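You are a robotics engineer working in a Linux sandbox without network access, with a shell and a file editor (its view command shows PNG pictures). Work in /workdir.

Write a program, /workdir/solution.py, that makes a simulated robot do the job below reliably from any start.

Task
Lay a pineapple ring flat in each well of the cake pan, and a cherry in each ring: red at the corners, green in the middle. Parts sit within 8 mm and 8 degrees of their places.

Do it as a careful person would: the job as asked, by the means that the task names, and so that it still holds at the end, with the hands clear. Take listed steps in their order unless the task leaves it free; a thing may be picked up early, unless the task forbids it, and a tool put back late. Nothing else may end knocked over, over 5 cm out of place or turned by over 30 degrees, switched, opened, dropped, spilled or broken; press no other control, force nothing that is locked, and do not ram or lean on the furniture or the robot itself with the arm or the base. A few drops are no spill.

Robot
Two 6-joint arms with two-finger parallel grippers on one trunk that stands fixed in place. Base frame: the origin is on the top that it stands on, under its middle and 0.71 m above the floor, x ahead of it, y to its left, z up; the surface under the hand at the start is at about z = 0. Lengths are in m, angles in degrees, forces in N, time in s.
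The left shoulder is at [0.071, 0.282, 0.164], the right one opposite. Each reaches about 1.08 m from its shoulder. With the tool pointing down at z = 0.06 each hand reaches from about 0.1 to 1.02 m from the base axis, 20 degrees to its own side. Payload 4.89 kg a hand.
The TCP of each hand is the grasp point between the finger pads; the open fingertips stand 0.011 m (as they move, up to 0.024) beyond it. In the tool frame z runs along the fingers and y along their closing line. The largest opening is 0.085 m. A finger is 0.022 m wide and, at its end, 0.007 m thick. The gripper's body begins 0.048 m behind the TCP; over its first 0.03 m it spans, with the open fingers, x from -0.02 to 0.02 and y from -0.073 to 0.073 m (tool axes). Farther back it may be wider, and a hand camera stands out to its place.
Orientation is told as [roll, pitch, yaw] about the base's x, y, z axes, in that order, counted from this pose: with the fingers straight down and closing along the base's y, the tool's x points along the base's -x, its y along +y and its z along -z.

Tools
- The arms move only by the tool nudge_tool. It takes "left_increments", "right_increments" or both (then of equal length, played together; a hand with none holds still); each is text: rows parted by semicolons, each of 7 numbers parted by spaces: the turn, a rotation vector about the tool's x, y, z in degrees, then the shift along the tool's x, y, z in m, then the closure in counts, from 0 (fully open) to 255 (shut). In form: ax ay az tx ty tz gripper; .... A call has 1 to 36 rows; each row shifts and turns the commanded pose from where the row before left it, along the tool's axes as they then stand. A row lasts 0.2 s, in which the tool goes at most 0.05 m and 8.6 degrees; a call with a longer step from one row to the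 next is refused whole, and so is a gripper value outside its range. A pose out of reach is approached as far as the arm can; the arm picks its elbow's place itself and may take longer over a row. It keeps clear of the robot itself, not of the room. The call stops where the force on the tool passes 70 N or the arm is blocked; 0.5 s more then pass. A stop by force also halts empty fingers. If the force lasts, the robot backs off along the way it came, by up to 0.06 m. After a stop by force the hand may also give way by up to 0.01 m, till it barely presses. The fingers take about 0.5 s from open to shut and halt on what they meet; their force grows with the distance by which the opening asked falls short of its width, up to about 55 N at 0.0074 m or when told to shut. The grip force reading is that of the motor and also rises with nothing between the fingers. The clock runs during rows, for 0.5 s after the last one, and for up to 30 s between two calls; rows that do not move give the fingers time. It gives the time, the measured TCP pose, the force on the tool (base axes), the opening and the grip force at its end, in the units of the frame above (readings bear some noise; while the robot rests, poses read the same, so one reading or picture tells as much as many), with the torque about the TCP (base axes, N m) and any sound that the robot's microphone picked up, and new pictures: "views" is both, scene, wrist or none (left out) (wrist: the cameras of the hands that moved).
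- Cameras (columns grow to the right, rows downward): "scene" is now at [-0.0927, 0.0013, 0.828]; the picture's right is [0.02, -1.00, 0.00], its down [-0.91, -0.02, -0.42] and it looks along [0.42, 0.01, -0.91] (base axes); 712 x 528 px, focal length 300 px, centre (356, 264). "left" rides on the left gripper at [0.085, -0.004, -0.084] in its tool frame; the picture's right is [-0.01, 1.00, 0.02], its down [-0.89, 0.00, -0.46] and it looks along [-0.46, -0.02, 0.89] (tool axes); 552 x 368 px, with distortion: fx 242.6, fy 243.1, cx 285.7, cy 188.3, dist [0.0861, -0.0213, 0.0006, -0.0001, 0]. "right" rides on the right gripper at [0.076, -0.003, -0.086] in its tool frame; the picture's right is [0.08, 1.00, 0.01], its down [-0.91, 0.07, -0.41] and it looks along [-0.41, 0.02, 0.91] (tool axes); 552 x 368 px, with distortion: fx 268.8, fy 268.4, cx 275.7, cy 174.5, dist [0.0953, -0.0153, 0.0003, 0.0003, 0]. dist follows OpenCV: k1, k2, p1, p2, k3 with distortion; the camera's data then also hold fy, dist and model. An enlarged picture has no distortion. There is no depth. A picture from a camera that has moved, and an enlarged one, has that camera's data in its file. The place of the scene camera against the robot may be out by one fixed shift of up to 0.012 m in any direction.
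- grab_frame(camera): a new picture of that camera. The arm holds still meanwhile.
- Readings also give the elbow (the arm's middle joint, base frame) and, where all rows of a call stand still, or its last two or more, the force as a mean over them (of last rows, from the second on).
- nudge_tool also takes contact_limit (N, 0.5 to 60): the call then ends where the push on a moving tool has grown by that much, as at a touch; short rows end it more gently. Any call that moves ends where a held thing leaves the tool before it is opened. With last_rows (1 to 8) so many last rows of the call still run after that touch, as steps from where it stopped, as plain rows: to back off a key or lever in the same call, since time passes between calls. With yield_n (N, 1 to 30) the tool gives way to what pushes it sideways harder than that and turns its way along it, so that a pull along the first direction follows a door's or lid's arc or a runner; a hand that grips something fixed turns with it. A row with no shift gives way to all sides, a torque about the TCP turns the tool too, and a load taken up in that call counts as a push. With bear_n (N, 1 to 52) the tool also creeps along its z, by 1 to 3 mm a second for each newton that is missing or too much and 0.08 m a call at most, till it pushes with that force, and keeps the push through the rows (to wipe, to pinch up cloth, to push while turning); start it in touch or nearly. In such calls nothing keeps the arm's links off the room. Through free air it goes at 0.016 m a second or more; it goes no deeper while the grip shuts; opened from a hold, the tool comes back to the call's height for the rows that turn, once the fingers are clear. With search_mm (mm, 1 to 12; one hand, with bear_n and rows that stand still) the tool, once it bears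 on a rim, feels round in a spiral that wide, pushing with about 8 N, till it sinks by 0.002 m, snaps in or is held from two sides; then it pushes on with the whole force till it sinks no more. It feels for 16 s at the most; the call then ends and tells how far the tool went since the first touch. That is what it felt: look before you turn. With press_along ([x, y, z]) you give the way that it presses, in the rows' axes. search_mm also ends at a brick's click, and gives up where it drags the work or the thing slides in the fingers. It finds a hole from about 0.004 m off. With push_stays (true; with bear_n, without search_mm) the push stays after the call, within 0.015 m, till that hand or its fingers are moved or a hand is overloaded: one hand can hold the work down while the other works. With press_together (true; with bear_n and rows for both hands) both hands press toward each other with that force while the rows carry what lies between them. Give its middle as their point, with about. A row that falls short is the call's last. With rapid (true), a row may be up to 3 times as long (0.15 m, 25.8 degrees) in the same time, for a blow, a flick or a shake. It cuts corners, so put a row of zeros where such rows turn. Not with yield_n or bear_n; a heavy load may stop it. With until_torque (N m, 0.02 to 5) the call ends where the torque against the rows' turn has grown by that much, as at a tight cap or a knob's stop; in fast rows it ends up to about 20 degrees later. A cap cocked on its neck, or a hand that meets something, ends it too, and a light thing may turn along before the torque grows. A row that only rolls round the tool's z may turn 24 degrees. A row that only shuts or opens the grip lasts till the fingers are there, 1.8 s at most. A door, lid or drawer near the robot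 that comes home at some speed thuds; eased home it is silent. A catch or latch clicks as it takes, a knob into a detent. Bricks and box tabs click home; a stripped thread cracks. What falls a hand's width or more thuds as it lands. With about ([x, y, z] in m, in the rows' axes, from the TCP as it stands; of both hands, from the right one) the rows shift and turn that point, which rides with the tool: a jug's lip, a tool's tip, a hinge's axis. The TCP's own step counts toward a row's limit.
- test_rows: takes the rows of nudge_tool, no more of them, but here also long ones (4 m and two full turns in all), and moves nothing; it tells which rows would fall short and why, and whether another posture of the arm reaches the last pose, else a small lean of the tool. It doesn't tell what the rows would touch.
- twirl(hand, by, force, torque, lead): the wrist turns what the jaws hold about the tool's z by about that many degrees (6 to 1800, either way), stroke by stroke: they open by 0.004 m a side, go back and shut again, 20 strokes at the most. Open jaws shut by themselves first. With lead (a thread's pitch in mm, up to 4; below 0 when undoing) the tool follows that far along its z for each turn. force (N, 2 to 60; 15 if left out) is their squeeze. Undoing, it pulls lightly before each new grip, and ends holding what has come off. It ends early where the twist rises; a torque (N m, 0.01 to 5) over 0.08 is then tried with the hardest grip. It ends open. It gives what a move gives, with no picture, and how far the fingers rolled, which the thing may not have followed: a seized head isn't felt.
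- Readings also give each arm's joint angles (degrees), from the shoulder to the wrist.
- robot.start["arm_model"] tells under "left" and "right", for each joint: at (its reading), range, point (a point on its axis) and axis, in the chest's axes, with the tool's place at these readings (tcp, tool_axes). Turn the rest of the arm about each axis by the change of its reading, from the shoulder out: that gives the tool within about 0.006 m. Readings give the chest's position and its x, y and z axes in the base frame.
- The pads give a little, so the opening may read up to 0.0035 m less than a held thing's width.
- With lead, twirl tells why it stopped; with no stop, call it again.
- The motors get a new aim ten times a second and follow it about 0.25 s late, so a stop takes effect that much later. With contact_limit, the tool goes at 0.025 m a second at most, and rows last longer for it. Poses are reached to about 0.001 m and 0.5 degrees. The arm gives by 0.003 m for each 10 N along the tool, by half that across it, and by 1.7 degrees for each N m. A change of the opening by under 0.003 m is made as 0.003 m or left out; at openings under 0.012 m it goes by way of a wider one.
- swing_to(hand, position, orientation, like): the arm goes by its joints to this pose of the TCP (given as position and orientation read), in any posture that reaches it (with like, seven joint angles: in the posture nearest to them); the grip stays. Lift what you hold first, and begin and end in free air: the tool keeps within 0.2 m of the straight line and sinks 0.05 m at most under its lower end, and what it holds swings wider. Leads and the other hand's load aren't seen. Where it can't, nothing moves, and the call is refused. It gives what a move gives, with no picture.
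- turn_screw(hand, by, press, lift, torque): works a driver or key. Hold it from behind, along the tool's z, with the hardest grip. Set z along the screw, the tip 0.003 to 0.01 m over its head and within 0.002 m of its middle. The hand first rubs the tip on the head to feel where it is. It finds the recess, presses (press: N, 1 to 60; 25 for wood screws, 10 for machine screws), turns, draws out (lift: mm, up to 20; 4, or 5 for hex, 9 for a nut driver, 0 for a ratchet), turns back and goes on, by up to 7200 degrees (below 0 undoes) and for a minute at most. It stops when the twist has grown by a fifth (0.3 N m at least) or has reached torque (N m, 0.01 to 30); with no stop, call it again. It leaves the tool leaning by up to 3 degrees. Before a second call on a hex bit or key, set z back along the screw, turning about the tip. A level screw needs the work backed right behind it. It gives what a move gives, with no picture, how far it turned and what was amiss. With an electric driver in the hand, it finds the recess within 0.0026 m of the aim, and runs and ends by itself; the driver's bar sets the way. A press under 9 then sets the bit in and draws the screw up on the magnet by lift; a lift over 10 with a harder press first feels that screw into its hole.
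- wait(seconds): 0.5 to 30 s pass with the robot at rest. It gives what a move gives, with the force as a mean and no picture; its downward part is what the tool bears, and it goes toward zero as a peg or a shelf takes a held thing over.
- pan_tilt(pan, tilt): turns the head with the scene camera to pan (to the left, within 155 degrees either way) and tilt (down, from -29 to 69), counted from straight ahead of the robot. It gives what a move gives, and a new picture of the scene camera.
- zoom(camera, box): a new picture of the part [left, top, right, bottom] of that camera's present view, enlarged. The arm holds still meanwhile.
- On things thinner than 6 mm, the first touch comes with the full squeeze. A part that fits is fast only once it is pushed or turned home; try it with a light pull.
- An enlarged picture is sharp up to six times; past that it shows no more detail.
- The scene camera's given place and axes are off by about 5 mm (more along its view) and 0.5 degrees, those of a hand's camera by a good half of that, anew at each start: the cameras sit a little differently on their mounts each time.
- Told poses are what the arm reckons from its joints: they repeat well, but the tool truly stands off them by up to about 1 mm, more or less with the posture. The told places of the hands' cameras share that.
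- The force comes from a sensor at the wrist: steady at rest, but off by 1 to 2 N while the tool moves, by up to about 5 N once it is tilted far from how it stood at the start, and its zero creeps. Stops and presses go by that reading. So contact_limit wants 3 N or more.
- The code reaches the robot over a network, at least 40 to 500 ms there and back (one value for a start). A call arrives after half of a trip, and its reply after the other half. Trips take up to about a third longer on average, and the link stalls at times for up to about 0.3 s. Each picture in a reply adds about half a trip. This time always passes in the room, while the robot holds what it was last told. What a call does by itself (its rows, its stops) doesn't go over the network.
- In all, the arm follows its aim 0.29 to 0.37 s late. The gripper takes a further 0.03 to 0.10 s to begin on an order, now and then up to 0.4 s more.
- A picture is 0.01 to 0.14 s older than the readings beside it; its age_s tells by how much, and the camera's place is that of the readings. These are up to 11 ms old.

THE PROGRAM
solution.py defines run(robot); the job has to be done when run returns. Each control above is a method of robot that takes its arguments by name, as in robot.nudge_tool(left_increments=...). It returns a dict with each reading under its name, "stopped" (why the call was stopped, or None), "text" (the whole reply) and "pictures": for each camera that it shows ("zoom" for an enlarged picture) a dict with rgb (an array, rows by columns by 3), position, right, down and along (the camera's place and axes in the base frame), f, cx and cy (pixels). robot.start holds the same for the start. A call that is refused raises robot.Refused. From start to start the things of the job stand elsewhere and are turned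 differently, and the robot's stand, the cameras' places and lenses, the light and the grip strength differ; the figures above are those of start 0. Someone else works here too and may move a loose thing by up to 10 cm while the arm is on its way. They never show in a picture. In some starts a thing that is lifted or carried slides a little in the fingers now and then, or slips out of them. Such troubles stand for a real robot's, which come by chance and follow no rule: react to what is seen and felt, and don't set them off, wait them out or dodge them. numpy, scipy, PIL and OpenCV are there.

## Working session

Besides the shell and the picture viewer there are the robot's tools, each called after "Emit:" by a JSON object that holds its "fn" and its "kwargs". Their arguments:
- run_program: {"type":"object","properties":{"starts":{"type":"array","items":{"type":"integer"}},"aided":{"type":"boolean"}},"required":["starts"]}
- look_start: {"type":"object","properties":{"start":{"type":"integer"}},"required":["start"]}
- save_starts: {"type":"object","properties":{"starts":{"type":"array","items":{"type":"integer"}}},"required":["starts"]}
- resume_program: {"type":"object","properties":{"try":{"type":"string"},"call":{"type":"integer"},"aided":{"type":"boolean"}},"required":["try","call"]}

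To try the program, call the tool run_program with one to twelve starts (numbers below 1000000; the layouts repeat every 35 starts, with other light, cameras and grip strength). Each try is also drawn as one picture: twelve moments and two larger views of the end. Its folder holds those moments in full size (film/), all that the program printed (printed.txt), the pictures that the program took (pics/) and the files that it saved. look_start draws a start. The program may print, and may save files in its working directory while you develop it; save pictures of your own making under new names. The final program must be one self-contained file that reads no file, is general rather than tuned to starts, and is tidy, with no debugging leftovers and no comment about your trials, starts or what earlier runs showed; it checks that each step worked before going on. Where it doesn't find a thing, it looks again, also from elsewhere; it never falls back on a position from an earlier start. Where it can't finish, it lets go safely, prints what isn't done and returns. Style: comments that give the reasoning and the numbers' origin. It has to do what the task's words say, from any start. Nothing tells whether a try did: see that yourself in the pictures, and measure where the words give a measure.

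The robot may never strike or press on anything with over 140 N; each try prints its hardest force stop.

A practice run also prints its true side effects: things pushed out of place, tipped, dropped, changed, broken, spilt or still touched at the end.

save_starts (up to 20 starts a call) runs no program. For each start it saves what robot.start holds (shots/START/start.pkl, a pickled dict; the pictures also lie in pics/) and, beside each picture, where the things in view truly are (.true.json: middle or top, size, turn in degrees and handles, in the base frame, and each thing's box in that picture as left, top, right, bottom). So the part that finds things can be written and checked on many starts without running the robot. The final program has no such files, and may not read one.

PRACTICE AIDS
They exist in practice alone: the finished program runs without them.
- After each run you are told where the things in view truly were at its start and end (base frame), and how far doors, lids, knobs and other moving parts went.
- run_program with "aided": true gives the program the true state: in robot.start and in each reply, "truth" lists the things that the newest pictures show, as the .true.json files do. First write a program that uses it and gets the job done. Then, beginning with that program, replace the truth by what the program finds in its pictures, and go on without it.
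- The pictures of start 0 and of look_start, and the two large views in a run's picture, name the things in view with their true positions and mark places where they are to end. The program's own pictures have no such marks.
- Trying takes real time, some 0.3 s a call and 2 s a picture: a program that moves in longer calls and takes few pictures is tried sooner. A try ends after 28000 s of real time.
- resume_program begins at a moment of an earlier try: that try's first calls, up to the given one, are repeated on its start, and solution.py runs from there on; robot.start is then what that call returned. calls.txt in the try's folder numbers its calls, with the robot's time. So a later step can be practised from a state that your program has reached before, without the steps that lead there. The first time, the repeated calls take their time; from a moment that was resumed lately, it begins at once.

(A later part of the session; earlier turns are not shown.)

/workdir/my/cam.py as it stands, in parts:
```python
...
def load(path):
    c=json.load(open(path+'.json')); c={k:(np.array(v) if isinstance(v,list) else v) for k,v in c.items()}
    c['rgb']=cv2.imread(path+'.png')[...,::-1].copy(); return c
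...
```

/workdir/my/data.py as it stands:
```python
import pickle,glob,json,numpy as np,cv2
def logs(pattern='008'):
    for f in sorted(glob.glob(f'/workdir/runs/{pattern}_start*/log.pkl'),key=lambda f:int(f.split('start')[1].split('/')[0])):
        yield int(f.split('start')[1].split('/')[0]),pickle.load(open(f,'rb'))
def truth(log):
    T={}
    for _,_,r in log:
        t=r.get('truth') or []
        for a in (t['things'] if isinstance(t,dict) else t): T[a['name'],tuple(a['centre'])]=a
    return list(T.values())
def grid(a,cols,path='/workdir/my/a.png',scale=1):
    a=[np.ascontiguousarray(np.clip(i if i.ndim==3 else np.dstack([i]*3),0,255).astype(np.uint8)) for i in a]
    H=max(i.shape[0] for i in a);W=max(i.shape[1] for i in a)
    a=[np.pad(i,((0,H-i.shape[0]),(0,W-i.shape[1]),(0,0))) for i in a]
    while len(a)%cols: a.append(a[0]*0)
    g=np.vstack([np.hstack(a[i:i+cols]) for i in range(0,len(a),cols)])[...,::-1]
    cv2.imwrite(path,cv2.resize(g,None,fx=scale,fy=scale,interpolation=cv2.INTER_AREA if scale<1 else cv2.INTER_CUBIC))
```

```bash
cd /workdir/my; cat p2_vision.py
```

```text
# --------------------------------------------------------------------------------------------- seeing

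# The kit changes size as a whole, so its widths are told as shares of the distance between two wells
# (measured in enlarged pictures). They only start the fits; the real sizes are measured.
RIM, RING, CHERRY = 0.4545, 0.306, 0.107  # radii
HOLE = 0.415  # of the ring's radius
RING_HEIGHT, CHERRY_HEIGHT = 0.445, 0.65  # of a well's depth
GRID = np.array([(i, j) for i in (-1, 0, 1) for j in (-0.5, 0.5)])
PAN_HALF = np.array([1.73, 1.05])


class View:
    """A picture with the camera's place; for a hand camera, also the hand's pose and what its fingers hide."""

    def __init__(self, picture, arm=None):
        self.picture, self.arm = picture, arm
        self.told_axes = Rotation.from_matrix([picture[k] for k in ("right", "down", "along")]).as_matrix()
        self.image = cv2.GaussianBlur(picture["rgb"].astype(np.float32), (0, 0), 0.7)
        self.focal = np.array([picture["f"], picture.get("fy", picture["f"])])
        self.middle = np.array([picture["cx"], picture["cy"]]) - 0.5
        self.lens = np.array(picture.get("dist", np.zeros(5)), float)
        self.clear = np.zeros(self.image.shape[:2], np.uint8)
        self.clear[3:-3, 3:-3] = 1
        self.correct(arm.mount_error if arm else np.zeros(6))
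        if arm:
            self.tcp, self.tool, self.opening = arm.read("position"), arm.measured_axes(), float(arm.read("width"))
            self.hide_fingers()

    def correct(self, error):
        """Apply the mount's error: a shift and a rotation vector (radians), in the camera's axes."""
        self.position = self.picture["position"] + error[:3] @ self.told_axes
        self.axes = Rotation.from_rotvec(error[3:]).as_matrix() @ self.told_axes

    def hull(self, points):
        return cv2.convexHull(np.clip(self.project(points), -2000, 2000).astype(np.int32))

    def hide(self, points):
        cv2.fillConvexPoly(self.clear, self.hull(points), 0)

    def hide_fingers(self):
        """Cross-sections (half width, inner y, outer y, z) of a finger and its links, 2 mm oversize."""
        gap, tip = self.opening / 2 - 0.0015, tip_reach(self.opening) + 0.002
        pad = [(0.013, gap, gap + 0.012, tip), (0.013, gap, gap + 0.023, tip - 0.04)]
        links = [(0.018, gap, gap + 0.03, tip - 0.036), (0.022, 0.008, 0.082, -0.06)]
        for side, part in itertools.product((-1, 1), (pad, links)):
            corners = [(x, side * y, z) for half, *ys, z in part for x in (-half, half) for y in ys]
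            self.hide(self.tcp + np.array(corners) @ self.tool.T)

    def project(self, points):
        seen = (points - self.position) @ self.axes.T
        depth = np.maximum(seen[..., 2], 1e-3)
        x, y = seen[..., 0] / depth, seen[..., 1] / depth
        k1, k2, p1, p2, _ = self.lens
        x, y = np.clip(x, -4, 4), np.clip(y, -4, 4)
        r2 = np.minimum(x * x + y * y, 3.0)  # the lens model folds back outside the picture
        grow = 1 + k1 * r2 + k2 * r2 * r2
        bent = [x * grow + 2 * p1 * x * y + p2 * (r2 + 2 * x * x), y * grow + p1 * (r2 + 2 * y * y) + 2 * p2 * x * y]
        return np.stack(bent, -1) * self.focal + self.middle

    def colours(self, pixels):
        return cv2.remap(self.image, pixels.astype(np.float32), None, cv2.INTER_LINEAR, borderMode=cv2.BORDER_REPLICATE)

    def pick(self, image, pixels):
        rows, columns = self.clear.shape
        spot = np.clip(np.rint(pixels), 0, [columns - 1, rows - 1]).astype(int)
        return image[spot[..., 1], spot[..., 0]]

    def shows(self, pixels):
        return self.pick(self.clear, pixels) > 0

    def from_above(self, spots, z):
        """The picture redrawn on a level grid, as logarithms so that light and colour cast drop out of edges."""
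        pixels = self.project(np.dstack([spots, np.full(spots.shape[:2], z)]))
        return np.log(self.colours(pixels) + 10), self.shows(pixels)


def level_grid(low, high, cell):
    return np.stack(np.meshgrid(*(np.arange(a, b, cell) for a, b in zip(low, high)), indexing="ij"), -1)


def turned(points, yaw):
    c, s = np.cos(np.radians(yaw)), np.sin(np.radians(yaw))
    return np.asarray(points) @ np.array([[c, s], [-s, c]])


def apart(a, b):
    """Distance as seen from above."""
    return np.linalg.norm(np.asarray(a)[..., :2] - np.asarray(b)[..., :2], axis=-1)


def tint(rgb, kind):
    """How strongly a colour is that of a part: about 1 for the part, 0 or less for steel."""
    r, g, b = np.moveaxis(np.log(rgb + 10), -1, 0)
    if kind == "red":
        return 1.3 * (r - g - 0.3 * np.maximum(g - b, 0) - 0.2)
    if kind == "green":
        return 1.5 * np.minimum(g - r, g - b + 0.2)
    return 1.5 * (g - b) - 2.5 * np.maximum(np.abs(r - g - 0.12) - 0.15, 0)


def circle(centre, radius, count=48):
    """Points, tangents and outward directions of a level circle."""
    angle = np.linspace(0, 2 * np.pi, count, endpoint=False)
    outward = np.c_[np.cos(angle), np.sin(angle), np.zeros(count)]
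    return centre + radius * outward, np.cross(UP, outward), outward


def find_edges(view, points, tangents, reach):
    """For each point of an outline, the strongest change of colour within reach pixels across it."""
    pixels = view.project(points)
    along = view.project(points + 1e-4 * tangents) - pixels
    along /= np.linalg.norm(along, axis=1, keepdims=True) + 1e-12
    across = along[:, ::-1] * [1, -1]
    offsets = np.arange(-reach - 1, reach + 1.01, 0.5)
    line = pixels[:, None] + offsets[:, None] * across[:, None]
    profile = sum(view.colours(line + k * along[:, None]) for k in (-1, 0, 1)) / 3
    change = np.linalg.norm(profile[:, 2:] - profile[:, :-2], axis=2)
    best = change[:, 1:-1].argmax(1) + 1
    before, peak, after = (change[np.arange(len(points)), best + k] for k in (-1, 0, 1))
    offset = offsets[best + 1] + 0.25 * np.clip((after - before) / (2 * peak - before - after + 1e-6), -1, 1)
    contrast = peak / (profile.mean((1, 2)) + 20)
    # Grain alone gives a contrast of about 0.03; a slope that still rises at the window's end is no edge.
    weight = np.clip((contrast - 0.03) / 0.09, 0, 1) * (peak >= np.maximum(before, after))
    return pixels + offset[:, None] * across, across, weight


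def fit_outline(outline, guess, spread, reaches=(5, 3, 2)):
    """Fit a model to the edges in the pictures.

    outline(values) lists (view, points, tangents, visible); spread says how far each value may stray from
    its guess (0 holds it). Returns the values and the share of the visible outline that lies on an edge.
    """
    guess, spread = np.array(guess, float), np.array(spread, float)
    free = np.diag(spread)[spread > 0]
    strayed, support = np.zeros(len(free)), 0.0
    for reach in reaches:
        parts = outline(guess + strayed @ free)
        visible = np.concatenate([part[3] for part in parts])
        if visible.sum() < 10:
            return guess, 0.0
        found = [find_edges(view, points, tangents, reach) for view, points, tangents, _ in parts]
        edge, across, weight = (np.concatenate(column)[visible] for column in zip(*found))

        def misses(s):
            pixels = np.concatenate([view.project(points) for view, points, *_ in outline(guess + s @ free)])
            return ((pixels[visible] - edge) * across).sum(1)

        def residuals(s):
            # Cauchy weighting, so that shadows, glints and neighbours do not pull the fit.
            miss = misses(s) / (reach / 4)
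            return np.r_[weight * np.sign(miss) * np.sqrt(np.log1p(miss ** 2)), s]

        strayed = least_squares(residuals, strayed, method="lm", max_nfev=12 * (len(free) + 1), ftol=1e-4).x
        support = np.mean((np.abs(misses(strayed)) < 1.0) & (weight > 0.1))
    return guess + strayed @ free, support


def circle_evidence(view, spots, z, radii):
    """For each radius: how well the edges round each spot follow a circle (up to 1), and the share in view."""
    cell = spots[1, 0, 0] - spots[0, 0, 0]
    image, shown = view.from_above(spots, z)
    dx, dy = np.gradient(cv2.GaussianBlur(image, (0, 0), 0.8), axis=(0, 1))
    energy = (dx * dx + dy * dy).sum(2)
    scale = shown / (energy + 3 * np.median(energy[shown]) + 1e-6) if shown.any() else 0 * energy
    # Doubling the edge's angle makes light-on-dark and dark-on-light count alike.
    cos2, sin2 = (dx * dx - dy * dy).sum(2) * scale, 2 * (dx * dy).sum(2) * scale
    for radius in radii:
        size = int(radius / cell) + 3
        x, y = np.mgrid[-size:size + 1, -size:size + 1]
        band = np.exp(-(np.hypot(x, y) - radius / cell) ** 2)
        angle = 2 * np.arctan2(y, x)
        sums = [cv2.filter2D(a.astype(np.float32), -1, b * band / band.sum(), borderType=cv2.BORDER_CONSTANT)
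                for a, b in ((cos2, np.cos(angle)), (sin2, np.sin(angle)), (shown, 1))]
        yield sums[0] + sums[1], sums[2]


def peaks(score, least, width):
    """Indices of the local maxima above least, the best first."""
    found = np.argwhere((score > least) & (score == cv2.dilate(score, np.ones((width, width), np.uint8))))
    return found[np.argsort(-score[tuple(found.T)])]


class Pan:
    """The pan's middle, the height of its top, its turn, the distance between wells and a rim's radius."""

    def __init__(self, values):
        self.values = np.array(values, float)
        self.centre, (self.top, self.yaw, self.pitch, self.rim) = self.values[:3], self.values[2:]
        self.wells = self.centre + np.c_[turned(GRID * self.pitch, self.yaw), np.zeros(6)]

    def outline(self, view):
        points, tangents, _ = circle(self.wells[:, None], self.rim)
        points = points.reshape(-1, 3)
        return view, points, np.tile(tangents, (6, 1)), view.shows(view.project(points))

    def fitted(self, views, spread, reaches=(5, 3, 2)):
        values, support = fit_outline(lambda v: [Pan(v).outline(view) for view in views], self.values, spread, reaches)
        return Pan(values), support

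    def well_at(self, point):
        distance = apart(self.wells, point)
        return int(distance.argmin()) if distance.min() < self.rim else None

    def outside(self, points):
        """How far points lie beyond the pan's edge; below 0 over the pan."""
        local = turned(np.asarray(points)[..., :2] - self.centre[:2], -self.yaw)
        return (np.abs(local) - PAN_HALF * self.pitch).max(-1)

    def gap(self, points):
        """About how far points are from the pan's metal. A well narrows by 0.3 mm for each mm of depth."""
        depth = self.top - points[..., 2]
        in_well = self.rim - 0.3 * depth - apart(points[..., None, :], self.wells).min(-1)
        return np.max([-depth, self.outside(points), in_well], 0)

    def hides(self, view, points):
        """Whether the line of sight to each point passes through the pan's top sheet."""
        share = (self.top - points[:, 2:]) / (view.position[2] - points[:, 2:])
        through = points + share * (view.position - points)
        open_well = apart(through[:, None], self.wells).min(1) < self.rim - 0.002
        return (share[:, 0] > 0.005) & (self.outside(through) < 0.002) & ~open_well


def search_pan(views, low, high, top, pitches):
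    """The best grid of two by three rims in this area of the table, or None."""
    cell = 0.0025
    spots = level_grid(low, high, cell)
    yaws = np.arange(0, 180, 2.0)
    best, best_score = None, 0.0
    evidence = [circle_evidence(view, spots, top, RIM * np.array(pitches)) for view in views]
    for pitch, *found in zip(pitches, *evidence):
        # A rim that should be in view and is not counts against a grid; one out of view counts nothing.
        score = sum(cv2.dilate(rims, np.ones((2, 2))) - 0.25 * shown for rims, shown in found)
        score /= np.maximum(sum(shown for _, shown in found), 1)
        nodes = np.array([turned(GRID * pitch / cell, yaw) for yaw in yaws])
        for well, place in itertools.product(peaks(score, 0.1, 9)[:6], range(6)):
            middles = well - nodes[:, place]
            cells = np.moveaxis(middles[:, None] + nodes, -1, 0)
            totals = ndimage.map_coordinates(score, cells, order=1).sum(1)
            if totals.max() > best_score:
                k, best_score = totals.argmax(), totals.max()
                best = Pan([*(spots[0, 0] + middles[k] * cell), top, yaws[k], pitch, RIM * pitch])
    return best


def calibrate(views, pan):
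    """Find how a hand camera really sits, from pictures of the pan taken with the hand turned.

    The pan must come out at one place in all of them. That leaves only the camera's height on the hand
    open. Returns the mount's error, the pan, and how well they fit.
    """
    def outline(values):
        for view in views:
            view.correct(values[:6])
        return [Pan(values[6:]).outline(view) for view in views]

    spread = [0.005] * 6 + [0.01, 0.01, 0.02, 3, 0.005, 0.003]
    values, support = fit_outline(outline, np.r_[np.zeros(6), pan.values], spread, (12, 8, 5, 3, 2))
    return values[:6], Pan(values[6:]), support


class Part:
    """A ring or a cherry: its middle, radius and height, and its tilt as a rotation vector (radians)."""

    def __init__(self, kind, values, support=0.0):
        self.kind, self.values, self.support = kind, np.r_[values, 0.0, 0.0][:7], support
        self.place, (self.radius, self.height) = self.values[:3], self.values[3:5]
        self.axes = cv2.Rodrigues(np.r_[self.values[5:], 0])[0]
        self.tilt = np.degrees(np.hypot(*self.values[5:]))
        self.is_ring = kind == "ring"
        extent = self.height / 2 * abs(self.axes[2, 2]) + self.radius * np.hypot(*self.axes[:2, 2])
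        self.foot, self.top = self.place[2] - extent, self.place[2] + extent

    def moved_to(self, place):
        return Part(self.kind, [*place, *self.values[3:]], self.support)

    def ring_edges(self, eye):
        height = 0.78 * self.height  # its edges are rounded, so they show a little inside its faces
        for radius, sign in ((self.radius, 1), (self.radius * HOLE, -1)):
            top, tangents, outward = circle(UP * height / 2, radius, 48 if sign > 0 else 24)
            bottom = top - height * UP
            sight = eye - top
            # The angle under which the wall shows. Under 0.03 rad (8 pixels) its two edges get mixed up.
            wall = sign * height * (sight * outward).sum(1) / (sight * sight).sum(1)
            yield top, tangents, (wall < 0.003) | (wall > 0.03)
            through = bottom + (eye - bottom) * height / (eye[2] + height / 2)
            yield bottom, tangents, (wall > 0.03) & (sign * (apart(through, UP) - radius) > 0)

    def cherry_edges(self, eye):
        # A cherry is nearly a ball, a little flattened: its outline is that of a ball in stretched space.
        size = np.array([self.radius, self.radius, self.height / 2])
        eye = eye / size
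        facing = Rotation.from_euler("ZY", [np.arctan2(eye[1], eye[0]), np.arctan2(apart(eye, UP), eye[2])])
        _, tangents, outward = circle(np.zeros(3), 1, 32)
        points = eye / (eye @ eye) + np.sqrt(max(1 - 1 / (eye @ eye), 0)) * facing.apply(outward)
        yield points * size, facing.apply(tangents), np.ones(32, bool)

    def outline(self, view, pan=None):
        eye = (view.position - self.place) @ self.axes
        edges = self.ring_edges(eye) if self.is_ring else self.cherry_edges(eye)
        points, tangents, visible = (np.concatenate(column) for column in zip(*edges))
        points, tangents = self.place + points @ self.axes.T, tangents @ self.axes.T
        visible = visible & view.shows(view.project(points))
        return view, points, tangents, visible & ~pan.hides(view, points) if pan else visible

    def fitted(self, views, pan=None, z=0.0, radius=0.0, tilt=0.0, reaches=(5, 3, 2)):
        """Fit to the pictures; z, radius and tilt say how far those may stray."""
        spread = [0.005, 0.005, z, radius, 0] + [np.radians(tilt) * self.is_ring] * 2
        values, support = fit_outline(lambda v: [Part(self.kind, v).outline(view, pan) for view in views],
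                                      self.values, spread, reaches)
        return Part(self.kind, values, support)

    def tint_in(self, view):
        """How strongly the part's face has its colour in this picture."""
        middle = UP * self.height / 2 * self.is_ring
        shares = (0.6, 0.8) if self.is_ring else (0.3, 0.6)
        points = np.concatenate([circle(middle, self.radius * share, 16)[0] for share in shares])
        pixels = view.project(self.place + points @ self.axes.T)
        shown = view.shows(pixels)
        return np.median(tint(view.colours(pixels[None])[0], self.kind)[shown]) if shown.sum() >= 6 else 0.0


def disc_mean(image, shown, inner, outer):
    """Mean of what is in view between two radii (in cells) round each spot, and the share in view."""
    size = int(outer) + 1
    distance = np.hypot(*np.mgrid[-size:size + 1, -size:size + 1])
    band = ((distance >= inner) & (distance <= outer)).astype(np.float32)
    total, share = (cv2.filter2D(a.astype(np.float32), -1, band / band.sum(), borderType=cv2.BORDER_CONSTANT)
                    for a in (image * shown, shown))
    return total / np.maximum(share, 0.3), share


def search_parts(view, like, low, high, pan=None):
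    """All parts of the kind, size and level of like that one picture shows in this area."""
    cell = 0.0015
    spots = level_grid(low, high, cell)
    z, radius = like.place[2] + like.is_ring * like.height / 2, like.radius / cell
    image, shown = view.from_above(spots, z)
    colour = np.clip(tint(np.exp(image) - 10, like.kind), 0, 0.7) / 0.7
    if like.is_ring:
        # Some tables are as yellow as a ring, so shape leads and colour only has to agree.
        sizes = like.radius * np.array([0.95, 1, 1.05])
        outer, inner = (circle_evidence(view, spots, z, sizes * share) for share in (1, HOLE))
        score = np.max([np.minimum(a[0], b[0]) + 0.5 * np.maximum(a[0], b[0]) for a, b in zip(outer, inner)], 0)
        score *= np.clip(disc_mean(colour, shown, 0.55 * radius, 0.85 * radius)[0] * 3, 0, 1)
        least = 0.45
    else:
        score = disc_mean(colour, shown, 0, radius)[0] - disc_mean(colour, shown, 1.5 * radius, 2.1 * radius)[0]
        least = 0.2  # glare from the steel tray can wash out two thirds of the colour
    parts = []
    for index in peaks(score, least, 2 * int(radius) + 1)[:24]:
        part = like.moved_to([*spots[tuple(index)], like.place[2]]).fitted([view], pan, radius=0.001)
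        alone = all(apart(part.place, other.place) > like.radius for other in parts)
        if alone and part.support > 0.45 and abs(part.radius / like.radius - 1) < 0.2:
            parts.append(part)
    return parts


def is_real(part, views, pan):
    """A part printed on the leaflet may fit two pictures by chance, but the others show no colour there."""
    colour = np.median([part.tint_in(view) for view in views
                        if view.shows(view.project(part.place)) and not pan.hides(view, part.place[None])[0]] or [0])
    if part.is_ring:  # glare may take its colour or blur its edges
        return part.support > 0.7 or (part.support > 0.45 and colour > 0.42)
    return part.support > 0.6 and colour > 0.3


def gather_parts(views, like, low, high, pan):
    """The parts that two or more pictures agree on, lying anywhere from the table up to the pan's top."""
    sightings = [(view, part) for view in views for part in search_parts(view, like, low, high, pan)]
    heights = like.place[2] + np.arange(-0.01, 0.042, 0.002)[:, None]
    parts = []
    while len(sightings) > 1:
        rays = np.array([view.position + (part.place - view.position) * (heights - view.position[2])
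                         / (part.place[2] - view.position[2]) for view, part in sightings])
        misses = apart(rays[:, None], rays[None])
        votes = np.exp(-(misses / 0.004) ** 2).sum(1)
        best, level = np.unravel_index(votes.argmax(), votes.shape)
        agree = misses[best, :, level] < 0.006
        witnesses = [view for (view, _), agrees in zip(sightings, agree) if agrees]
        sightings = [sighting for sighting, agrees in zip(sightings, agree) if not agrees]
        if len(witnesses) < 2:
            break
        flat, tilted = (like.moved_to(rays[best, level]).fitted(witnesses, pan, z=0.005, radius=0.0003, tilt=tilt)
                        for tilt in (0, 10))
        part = tilted if tilted.support > flat.support + 0.1 else flat
        alone = all(np.linalg.norm(part.place - other.place) > 0.7 * like.height for _, other in parts)
        if alone and abs(part.radius / like.radius - 1) < 0.15 and is_real(part, views, pan):
            parts.append((len(witnesses) * part.support, part))
    return [part for _, part in sorted(parts, key=lambda pair: -pair[0])]


def gather_fallen(views, like, known, low, high, pan):
    """Further rings, that lean on something or barely show: colour proposes them and their edges decide."""
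    images = []
    for view in views:
        image = np.clip(tint(view.image, "ring"), 0, 2)
        for ring in known:
            cv2.fillConvexPoly(image, view.hull(ring.outline(view)[1]), np.nan)
        images.append(np.where(view.clear, image, np.nan))

    def colour(ring, share, count=10):
        """For the ring moved to each spot, the tint at this share of its radius, where two pictures show it."""
        points = spots[:, None] + ring.place + circle(0, share * ring.radius, count)[0] @ ring.axes.T
        seen = np.sort([view.pick(image, view.project(points)) for view, image in zip(views, images)], 0)
        return np.nan_to_num(seen[:2].mean(0)).mean(1)

    spots = level_grid(low, high, 0.005).reshape(-1, 2) @ np.eye(2, 3)
    middling = like.moved_to(UP * (like.top + 0.005))
    spots = spots[np.argsort(0.7 * colour(middling, 1.8) - colour(middling, 0.6))[:600]]
    # A ring's lowest edge rests on the table, a floor or another ring.
    guesses = [Part("ring", [0, 0, like.foot + z + like.radius * np.sin(tilt) + like.height / 2 * np.cos(tilt),
                             like.radius, like.height, *axis[:2]])
               for tilt, count in ((0, 1), (0.45, 8), (0.8, 12), (1.15, 12))
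               for axis in circle(0, tilt, count)[0] for z in (-0.004, 0.002, 0.01)]
    scores = np.array([colour(ring, 0.8) - 0.7 * colour(ring, 1.3) - 0.3 * colour(ring, 0, 1) for ring in guesses])
    rings = []
    while len(rings) < 5 and scores.max() > 0.45:
        close = apart(spots, spots[scores.max(0).argmax()]) < like.radius
        starts = np.transpose(np.unravel_index(np.argsort(-scores * close, None)[:12:3], scores.shape))
        witnesses = [view for view in views if view.shows(view.project(spots[close].mean(0)))] or views
        fits = [guesses[k].moved_to(guesses[k].place + spots[at]).fitted(witnesses, pan, z=0.005, tilt=15)
                for k, at in starts]
        rings.append(max(fits, key=lambda ring: ring.support))
        scores[:, close] = 0
    return sorted((ring for ring in rings if ring.support > 0.62), key=lambda ring: -ring.support)


def table_edges(views, z):
    """The table's right, back and left edge, each as an outward direction and a distance from the origin.

    They are the straight lines, square to each other, along which the colour changes for the longest way.
    """
    cell = 0.004
    spots = level_grid((-0.15, -0.95), (1.0, 0.95), cell)
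    change, seen = np.zeros((3, *spots.shape[:2])), np.zeros(spots.shape[:2])
    for view in views:
        image, shown = view.from_above(spots, z)
        # Mostly hue, since shadows and grain change the brightness.
        image = cv2.GaussianBlur(image - 0.75 * image.mean(2, keepdims=True), (0, 0), 1.5)
        dx, dy = np.gradient(image, axis=(0, 1))
        tensor = np.array([(dx * dx).sum(2), (dx * dy).sum(2), (dy * dy).sum(2)])
        change += shown * tensor / (tensor[0] + tensor[2] + 0.015 ** 2)
        seen += shown

    def best_line(heading, distances, lengths):
        normal, along = turned([[1, 0], [0, 1]], heading)
        line = distances[:, None, None] * normal + lengths[:, None] * along
        cells = np.moveaxis((line - spots[0, 0]) / cell, -1, 0)
        c, s = np.cos(np.radians(2 * heading)), np.sin(np.radians(2 * heading))
        total, count = (ndimage.map_coordinates(a, cells, order=1).sum(1)
                        for a in (c * (change[0] - change[2]) + 2 * s * change[1], seen))
        score = total / (count + len(lengths))
        return score.max(), normal, distances[score.argmax()]

    # The arms stand on the table, 0.42 m to each side.
    sideways, ahead, depth = np.arange(0.43, 0.85, 0.003), np.arange(0.55, 0.95, 0.003), np.arange(-0.05, 0.65, cell)
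    options = [[best_line(yaw - 90, sideways, depth), best_line(yaw, ahead, np.arange(-0.55, 0.55, cell)),
                best_line(yaw + 90, sideways, -depth)] for yaw in np.arange(-25, 25.1, 0.5)]
    return [line[1:] for line in max(options, key=lambda lines: sum(line[0] for line in lines))]


def tall_points(views):
    """Points on things that stand over 5 cm high, by matching pictures of one camera level by level."""
    levels = np.r_[np.arange(-0.015, 0.14, 0.005), np.arange(0.14, 0.30, 0.003)]
    found = []

    def mean(image):
        return cv2.blur(image, (7, 7))

    for view in views:
        pixels = np.stack(np.meshgrid(*(np.arange(0, n, 2.0) for n in view.clear.shape[::-1])), -1)
        flat = cv2.undistortPoints(((pixels - view.middle) / view.focal).reshape(-1, 1, 2), np.eye(3), view.lens)
        rays = (np.c_[flat[:, 0], np.ones(len(flat))] @ view.axes).reshape(*pixels.shape[:2], 3).astype(np.float32)
        rays /= np.minimum(rays[..., 2:], -0.2)
        own = np.log(view.colours(pixels).sum(2) + 30)
        own_spread = mean(own * own) - mean(own) ** 2
        likeness = np.zeros((len(levels), *own.shape), np.float32)
        witnesses = np.zeros_like(likeness)
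        for (k, z), other in itertools.product(enumerate(levels), views):
            if other is not view:
                there = other.project(view.position + rays * (z - view.position[2]))
                shown = mean(other.shows(there).astype(np.float32)) > 0.99
                its = np.log(other.colours(there).sum(2) + 30)
                together = mean(own * its) - mean(own) * mean(its)
                likeness[k] += shown * 2 * together / (own_spread + mean(its * its) - mean(its) ** 2 + 0.03 ** 2)
                witnesses[k] += shown
        likeness /= np.maximum(witnesses, 1.3)
        height = levels[likeness.argmax(0)]
        low = levels < 0.05
        sure = (likeness.max(0) > 0.72) & (likeness.max(0) > likeness[low].max(0) + 0.2) & (witnesses[low].min(0) > 0)
        sure &= mean(view.shows(pixels).astype(np.float32)) > 0.99
        found.append((view.position + rays * (height[..., None] - view.position[2]))[sure])
    return found
```

```bash
cd /workdir/my; cat p1_motion.py; cat zz_debug.py; cat lib.py; cat fin.py
```

```text
"""Pineapple rings and cherries into the six wells of a cake pan.

Lengths are in m, angles in degrees, forces in N. A pose is (x, y, z, yaw, lean): the hand is turned
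by yaw about the vertical and leans about its closing line, so that the pads always stay upright.
"""
import itertools
from collections import namedtuple

import cv2
import numpy as np
from scipy import ndimage
from scipy.optimize import least_squares
from scipy.spatial.transform import Rotation

UP = np.array([0.0, 0.0, 1.0])

# Links of an arm, from robot.start["arm_model"]: upper arm, forearm, the hand's sideways offset from
# the first axis, the link between the wrist's axes, and from the wrist's centre to the TCP.
UPPER_ARM, FOREARM, SIDE_OFFSET, WRIST_LINK, HAND = 0.425, 0.392, 0.134, 0.100, 0.242
# The opening as read at 0 counts, and its change for each count.
WIDEST, PER_COUNT = 0.0852, 0.000334
PAD_HALF, PAD_THICK = 0.011, 0.007


class Trouble(Exception):
    """A step did not work; the job looks again and decides anew."""


class Slipped(Trouble):
    """The part is no longer between the fingers."""


def frames(poses):
    """The tool's axes (as columns) for one pose or many."""
    turn = Rotation.from_euler("ZY", np.asarray(poses, float)[..., 3:5], degrees=True)
    return turn.as_matrix() * [-1, 1, -1]


def raised(pose, by):
    return np.asarray(pose, float) + [0, 0, by, 0, 0]


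def tip_reach(opening):
    """How far the fingertips stand beyond the TCP: they swing on 57.5 mm links, 11 mm open, 24 mm shut."""
    return np.sqrt(0.0575 ** 2 - (opening / 2 - 0.0055) ** 2) - 0.033


def lowest_tip(pose, opening):
    """The height of the fingertips' lowest corner."""
    return pose[2] + (frames(pose) @ [-PAD_HALF, 0, tip_reach(opening)])[2]


def counts_for(opening):
    return int(np.clip(round((WIDEST - opening) / PER_COUNT), 0, 255))


def lost_hold(stopped):
    return bool(stopped) and "left the tool" in stopped


class Arm:
    """One arm: its commanded pose and opening, its latest readings, and its moves."""

    def __init__(self, robot, name):
        self.robot, self.name, self.reply = robot, name, robot.start
        self.base = np.add(robot.start["arm_model"][name]["point"][0], robot.start["chest position"])
        self.side = np.sign(self.base[1])
        self.counts = 0
        self.mount_error = np.zeros(6)
        self.sugar_tint = 0.0  # how red an empty well looks to its camera
        self.pose = np.zeros(5)
        self.take_measured_pose()

    def read(self, what):
        return np.array(self.reply[f"{self.name}_{what}"], float)

    @property
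    def opening(self):
        return WIDEST - PER_COUNT * self.counts

    def measured_axes(self):
        return Rotation.from_euler("xyz", self.read("orientation"), degrees=True).as_matrix() * [-1, 1, -1]

    def take_measured_pose(self):
        _, lean, yaw = self.read("orientation")
        yaw += 360 * round((self.pose[3] - yaw) / 360)
        self.pose = np.r_[self.read("position"), yaw, lean]
        self.axes = self.measured_axes()

    def rows(self, poses):
        """Text for nudge_tool that leads from the commanded pose through these poses."""
        rows, position, axes = [], self.pose[:3], self.axes
        for pose in poses:
            turn = Rotation.from_matrix(axes.T @ frames(pose)).as_rotvec(degrees=True)
            shift = axes.T @ (pose[:3] - position)
            rows.append(" ".join(f"{v:.6f}" for v in (*turn, *shift)) + f" {self.counts}")
            position, axes = pose[:3], frames(pose)
        return "; ".join(rows)

    def steps(self, way, stride=0.04, turn=8.0, ease=(0.4,)):
        """Cut a way into rows, with a short one at each corner so that nothing is jerked."""
        poses, start = [], self.pose
        for end in np.asarray(way, float):
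            change = end - start
            size = max(np.linalg.norm(change[:3]) / stride, np.linalg.norm(change[3:]) / turn)
            if size > 1e-3:
                shares = np.r_[ease, np.ones(int(np.ceil(size - 2 * sum(ease)))), ease]
                poses += [start + change * share for share in np.cumsum(shares) / shares.sum()]
            start = end
        return poses

    def note(self, reply, goal):
        """Keep track of the commanded pose, from which the next rows count. Returns why the call ended early."""
        self.reply = reply
        self.pose, self.axes = np.array(goal, float), frames(goal)
        askew = np.degrees(Rotation.from_matrix(self.axes.T @ self.measured_axes()).magnitude())
        miss = np.linalg.norm(self.read("position") - self.pose[:3])
        # The arm settles within 1 mm and 0.5 degrees; a larger miss means that the reckoning has drifted.
        if askew > 0.6:
            self.take_measured_pose()
        elif reply["stopped"] or miss > 0.001:
            self.pose[:3] = self.read("position")
        short = miss > (0.002 if "out of reach" in reply["text"] else 0.015) or askew > 3
        return reply["stopped"] or (f"the {self.name} arm fell short" if short else None)

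    def move(self, way, stride=0.04, opening=None, look=False, **options):
        """Move along a way. Returns why it ended early, or None."""
        if opening is not None:
            self.counts = counts_for(opening)
        poses = self.steps(way, stride)
        # Rows at rest let the arm, which lags 0.37 s, settle before the picture.
        poses += [poses[-1] if poses else self.pose] * 2
        while poses:
            part, poses = poses[:36], poses[36:]
            views = "wrist" if look and not poses else "none"
            reply = self.robot.nudge_tool(**{f"{self.name}_increments": self.rows(part)}, views=views, **options)
            if stopped := self.note(reply, part[-1]):
                return stopped
        return None

    def follow(self, way, **options):
        """Move along a way on which nothing should stop the arm."""
        stopped = self.move(way, **options)
        if lost_hold(stopped):  # as is told when both fingertips part from what they touched
            stopped = self.move(way, **options)
        if stopped:
            raise Trouble(stopped)

    def touch_down(self, goal, stride=0.002):
        """Go over a pose and slowly down to it. Returns the height at which the fingertips met something, or None."""
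        for _ in range(4):
            stopped = self.move([np.r_[goal[:2], self.pose[2], goal[3:]], goal], stride, contact_limit=3)
            if not lost_hold(stopped):
                break
        return lowest_tip(np.r_[self.read("position"), goal[3:]], self.opening) if stopped else None

    def settle(self, goal):
        """Take up the last millimetre by which the arm stops beside a pose."""
        for _ in range(3):
            miss = goal[:3] - self.read("position")
            if np.linalg.norm(miss) > 0.0005:
                self.move([self.pose + [*miss * 0.7, 0, 0]])

    def pinch(self, opening, run_up):
        """Close to this opening from one that is wider by run_up, as the jaws make no step under 3 mm.

        Returns the grip's reading.
        """
        self.counts = counts_for(opening)
        rows = [f"0 0 0 0 0 0 {counts}" for counts in [counts_for(opening + run_up)] * 2 + [self.counts] * 2]
        self.reply = self.robot.nudge_tool(**{f"{self.name}_increments": "; ".join(rows)})
        if self.reply["stopped"]:
            self.move([])
        return float(self.read("grasp_force"))

    def can_follow(self, way):
        """Ask the robot whether the arm gets along this way without meeting itself."""
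        for stride in (0.05, 0.08, 0.12, 0.2, 0.4):
            if len(poses := self.steps(way, stride, 300 * stride, ease=())) <= 36:
                break
        if not poses:
            return True
        try:
            return "fall short" not in self.robot.test_rows(**{f"{self.name}_increments": self.rows(poses)})["text"]
        except self.robot.Refused:
            return False


def move_together(arms, ways, views="none"):
    """Both arms follow their ways in the same calls."""
    steps = [arm.steps(way) for arm, way in zip(arms, ways)]
    count = max(map(len, steps)) + 2
    steps = [poses + [np.array(way[-1], float)] * (count - len(poses)) for poses, way in zip(steps, ways)]
    for first in range(0, count, 36):
        parts = [poses[first:first + 36] for poses in steps]
        rows = {f"{arm.name}_increments": arm.rows(part) for arm, part in zip(arms, parts)}
        reply = arms[0].robot.nudge_tool(**rows, views=views if first + 36 >= count else "none")
        for stopped in [arm.note(reply, part[-1]) for arm, part in zip(arms, parts)]:
            if stopped:
                raise Trouble(stopped)


import pickle as _pk, time as _time, traceback as _tb
_run = run
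DROP=None; SEED=0
def run(robot):
    out=open('dbg.txt','w'); log=[]; st={'truth':[], 'tests':0,'clock':0,'drops':0}; rng=np.random.default_rng(int(robot.start['left_position'][0]*1e4)%9973+SEED)
    def say(*a): print('%6.1f'%st['clock'],*a,file=out,flush=True)
    f=lambda v,k=1e3,n=1:np.round(np.asarray(v,float)*k,n).tolist()
    class R:
        start=robot.start; Refused=robot.Refused
        def __getattr__(s,name):
            def call(**k):
                j=st.get('job'); drop=False
                if DROP and name=='nudge_tool' and j and j.load and st['drops']<DROP[2]:
                    key=j.load.arm.name+'_increments'; rows=[x.split() for x in k.get(key,'').split(';')]
                    if key in k and sum(np.hypot(float(x[3]),float(x[4])) for x in rows)>.12 and rng.random()<DROP[not j.load.part.is_ring]:
                        n=len(rows)-2; m=int(rng.integers(0,n)) if rng.random()<.3 else int(rng.integers(max(n-9,0),n-2))
                        for x in rows[m:]: x[6]=str(max(int(x[6])-14,0))
                        k[key]='; '.join(' '.join(x) for x in rows[:m+2]); drop=True; st['drops']+=1
                r=getattr(robot,name)(**k)
                if drop: r=dict(r,stopped='DROP injected: the held thing left the tool')
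                if name=='test_rows':
                    st['tests']+=1
                    if 'fall short' in r['text']: say('  test:',r['text'][:150].replace('\n',' '))
                    return r
                st['clock']=r.get('clock',st['clock'])
                if r.get('stopped'): say('  STOP',r['stopped'])
                if 'out of reach' in r.get('text',''): say('  SHORT',[l[:200] for l in r['text'].split('\n') if 'out of reach' in l])
                if 'sound' in r.get('text','') or 'thud' in r.get('text',''): say('  SOUND',[l for l in r['text'].split('\n') if 'sound' in l or 'thud' in l])
                if r.get('pictures'):
                    st['truth']=r.get('truth') or []
                    q=dict(r); q['pictures']={c:{a:b for a,b in p.items() if a!='rgb'} for c,p in r['pictures'].items()}; log.append(q)
                return r
            return call
    def terr(p):
        T=[t for t in st['truth'] if t['name']==NAMES[p.kind]]
        if not T: return ''
        t=min(T,key=lambda t:np.linalg.norm(p.place-t['centre'])); return 'err %s ttilt %s'%(f(p.place-t['centre']),t['tilt'])
    def show(p): return '%s %s r%.1f h%.1f tilt%.1f s%.2f %s'%(p.kind,f(p.place),p.radius*1e3,p.height*1e3,p.tilt,p.support,terr(p))
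    def perr(p):
        T=[t for t in st['truth'] if 'pan' in t['name']]
        return 'pan %s yaw%.1f pitch%.1f'%(f(p.centre),p.yaw,p.pitch*1e3)+(' err %s'%f(p.centre-[*T[0]['centre'][:2],T[0]['foot_top_z'][1]]) if T else '')
    undo=[]
    def wrap(cls,name,after):
        if not hasattr(cls,name): return
        old=getattr(cls,name); undo.append((cls,name,old))
        def new(s,*a,**k):
            if cls is Job: st['job']=s
            try: r=old(s,*a,**k)
            except Trouble as e: say('TROUBLE in',name,'pic',len(log)-1,e); raise
            after(s,a,r); return r
        setattr(cls,name,new)
    wrap(Job,'calibrate_camera',lambda s,a,r:say('cal',a[0].name,f(a[0].mount_error),perr(r),'sugar %.2f'%a[0].sugar_tint))
    wrap(Job,'take_stock',lambda s,a,r:say('stock depth %.1f'%(s.depth*1e3),perr(s.pan),[round(float(d),3) for n,d in s.room.edges],*['\n        '+show(p)+' seat %s'%s.seat_of(p) for p in s.parts]))
    wrap(Job,'plan',lambda s,a,r:say('PLAN',a[0].kind,'well',a[1],r.arm.name,'take',f(r.approach[-1],1,3),'lay',f(r.laying,1),'aside',f(r.in_hand[0]),'clr',f(r.clearance),'tests',st['tests']))
    _gf=gather_fallen
    def gf(*a):
        r=_gf(*a); say('FALLEN',*[show(p) for p in r]); return r
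    globals()['gather_fallen']=gf
    wrap(Job,'centre_ring',lambda s,a,r:say('CENTRED',show(a[0])))
    wrap(Job,'find_again',lambda s,a,r:say('  seen pic',len(log)-1,show(r)))
    wrap(Job,'grip',lambda s,a,r:say('  grip',a[0].read('width'),a[0].read('grasp_force'),a[0].read('contact_force'),st.pop('pinch',None)))
    wrap(Arm,'pinch',lambda s,a,r:st.setdefault('pinch',[]).append('%.1f:%.1f'%(s.opening*1e3,r)))
    wrap(Load,'check',lambda s,a,r:say('  held pic',len(log)-1,show(s.part),'in hand',f(s.in_hand),'F',s.arm.read('grasp_force')))
    wrap(Job,'follow_pan',lambda s,a,r:say('     pan s%.2f'%r,perr(s.pan)))
    wrap(Arm,'touch_down',lambda s,a,r:say('  touch',r and round(r*1e3,1),'F',s.read('contact_force'),'miss',f(s.read('position')-a[0][:3]),'lean',a[0][4],'depth %.1f'%(st['job'].depth*1e3)))
    wrap(Arm,'settle',lambda s,a,r:(say('  settle miss',f(s.read('position')-a[0][:3]))))
    wrap(Job,'inspect_pan',lambda s,a,r:say('inspect pic',len(log)-1,*['\n        '+show(p)+' seat %s'%s.seat_of(p) for p in s.parts]))
    wrap(Job,'lay',lambda s,a,r:say('  laid',show(s.parts[-1]),'off %.1f'%(1e3*apart(s.pan.wells,s.parts[-1].place).min()),'seat',s.seat_of(s.parts[-1])))
    t0=_time.process_time(); t1=_time.time()
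    try: _run(R())
    except Exception: say(_tb.format_exc()); raise
    finally:
        for c,n,o in undo: setattr(c,n,o)
        globals()['gather_fallen']=_gf
        j=st.get('job'); say('cpu %.0f wall %.0f pics %d'%(_time.process_time()-t0,_time.time()-t1,len(log)))
        start={k:v for k,v in robot.start.items() if k!='pictures'}
        _pk.dump(dict(start=start,log=log,mount={a.name:a.mount_error for a in j.arms} if j else None,pan=j.pan.values if j and j.pan else None,room=(j.room.edges,j.room.taken) if j and j.room else None),open('dbg.pkl','wb'))
import glob
for _f in sorted(glob.glob('/workdir/my/p[0-9]_*.py')): exec(compile(open(_f).read(),_f,'exec'))
from data import *
import time
np.set_printoptions(precision=2,suppress=True,linewidth=170)
class Fake:
    def __init__(s,start): s.start=start
def views_of(log,hand,tag,arm=None):
    arm=arm or Arm(Fake(log[0][2]),hand); out=[]
    for t,h,r in log:
        if t==tag and hand in r['pictures']:
            arm.reply=r; out.append(View(r['pictures'][hand],arm))
    return arm,out
def draw(view,parts,k=1):
    im=cv2.resize(view.picture['rgb'],None,fx=k,fy=k,interpolation=cv2.INTER_CUBIC)
    for _,P,_,vis in parts:
        for p,v in zip((view.project(P)+.5)*k-.5,vis):
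            if v: cv2.circle(im,tuple(np.rint(p).astype(int).tolist()),0 if k<2 else 1,(0,255,255),-1)
    return im
def run_views(d):
    """All wrist views of a debug run, corrected, as list of dict hand->View, plus the log."""
    D=pickle.load(open(f'/workdir/runs/{d}/dbg.pkl','rb'))
    F=sorted(glob.glob(f'/workdir/runs/{d}/pics/*.png'),key=lambda f:int(f.split('/')[-1].split('_')[0])); N=sorted({int(f.split('/')[-1].split('_')[0]) for f in F})[1:]
    arms={h:Arm(Fake(D['start']),h) for h in ('left','right')}
    def get(i,h=None):
        r=D['log'][i]; h=h or list(r['pictures'])[0]
        p=dict(r['pictures'][h],rgb=cv2.imread(f'/workdir/runs/{d}/pics/{N[i]:03d}_{h}.png')[...,::-1].copy())
        if h not in arms: return View(p)
        arms[h].reply=r; arms[h].mount_error=D['mount'][h]; return View(p,arms[h])
    return D,get
import re,sys
def crop(v,p,r=45,k=3,im=None):
    c=np.clip(np.rint(v.project(np.array(p,float))),0,[551,367]).astype(int); im=np.pad(v.picture['rgb'] if im is None else im,((r,r),(r,r),(0,0)))
    return cv2.resize(im[c[1]:c[1]+2*r,c[0]:c[0]+2*r],None,fx=k,fy=k,interpolation=cv2.INTER_CUBIC)
def lines(d): return open(f'/workdir/runs/{d}/dbg.txt').read().split('\n')
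def label(im,t): cv2.putText(im,str(t),(3,14),0,.45,(255,255,255),1); return im
"""End state from the last truth of aided debug runs."""
import pickle,sys,glob,numpy as np
for f in sorted(glob.glob(f'/workdir/runs/{sys.argv[1]}_*/dbg.pkl')):
    D=pickle.load(open(f,'rb')); T={}
    for r in D['log'][-4:]:
        for t in r.get('truth') or []: T[t['name'],tuple(np.round(t['centre'],2))]=t
    T=list(T.values()); pan=[t for t in T if 'pan' in t['name']]
    if not pan: print(f,'no pan'); continue
    pan=pan[0]; p=pan['size'][0]/3.466; a=np.radians(pan['yaw']); R=np.array([[np.cos(a),np.sin(a)],[-np.sin(a),np.cos(a)]])
    W=np.array(pan['centre'][:2])+np.array([(i,j) for i in (-1,0,1) for j in (-.5,.5)])*p@R
    o=[]
    for n,ws in (('pineapple ring',range(6)),('red cherry',(0,1,4,5)),('green cherry',(2,3))):
        P=[t for t in T if t['name']==n]; s=[]
        for w in ws:
            t=min(P,key=lambda t:np.linalg.norm(W[w]-t['centre'][:2])) if P else None
            s.append('%.1f/%d'%(1e3*np.linalg.norm(W[w]-t['centre'][:2]),t['tilt']) if t else '-')
        o.append(' '.join(s))
    print(f.split('/')[-2][4:],' | '.join(o))
```

```bash
cd /workdir/my; python3 - <<'E'
import pickle,numpy as np
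O=pickle.load(open('hc0.pkl','rb'))+pickle.load(open('hc1.pkl','rb'))
print(len(O))
for th in (.08,.12,.15,.2):
  for name,sel in (('still',lambda s:s==0),('slid',lambda s:s!=0)):
    E=[];S=[];S0=[]
    for d,k,s,C in O:
        if not sel(s): continue
        g,f=(C[3],C[4]) if C[3][4]>th else (C[0],C[1])
        E.append(f[0] if f[1]>.55 and f[3]<1.5 else g[0]); S.append(f[1]); S0.append(C[1][1] if C[1][1]>.65 else C[2][1])
    print(th,name,len(E),'err',np.round(np.percentile(E,[50,90,99,100]),1),'support new',np.round(np.sort(S)[:6],2),'old',np.round(np.sort(S0)[:6],2))
E
```

```text
1382
0.08 still 691 err [0.3 0.7 1.7 2.4] support new [0.33 0.4  0.4  0.41 0.41 0.42] old [0.33 0.37 0.39 0.39 0.39 0.39]
0.08 slid 691 err [0.4 1.3 2.4 3.3] support new [0.24 0.25 0.39 0.39 0.4  0.41] old [0.24 0.26 0.28 0.28 0.31 0.33]
0.12 still 691 err [0.3 0.7 1.2 2.4] support new [0.33 0.4  0.4  0.41 0.41 0.42] old [0.33 0.37 0.39 0.39 0.39 0.39]
0.12 slid 691 err [0.4 1.3 2.5 3.3] support new [0.24 0.25 0.32 0.33 0.39 0.39] old [0.24 0.26 0.28 0.28 0.31 0.33]
0.15 still 691 err [0.3 0.7 1.2 2.4] support new [0.33 0.4  0.4  0.41 0.41 0.42] old [0.33 0.37 0.39 0.39 0.39 0.39]
0.15 slid 691 err [0.4 1.4 2.5 3.3] support new [0.24 0.25 0.32 0.33 0.39 0.39] old [0.24 0.26 0.28 0.28 0.31 0.33]
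0.2 still 691 err [0.3 0.7 1.1 1.8] support new [0.33 0.4  0.4  0.41 0.41 0.42] old [0.33 0.37 0.39 0.39 0.39 0.39]
0.2 slid 691 err [0.4 1.5 2.9 3.4] support new [0.24 0.25 0.32 0.33 0.33 0.37] old [0.24 0.26 0.28 0.28 0.31 0.33]
```

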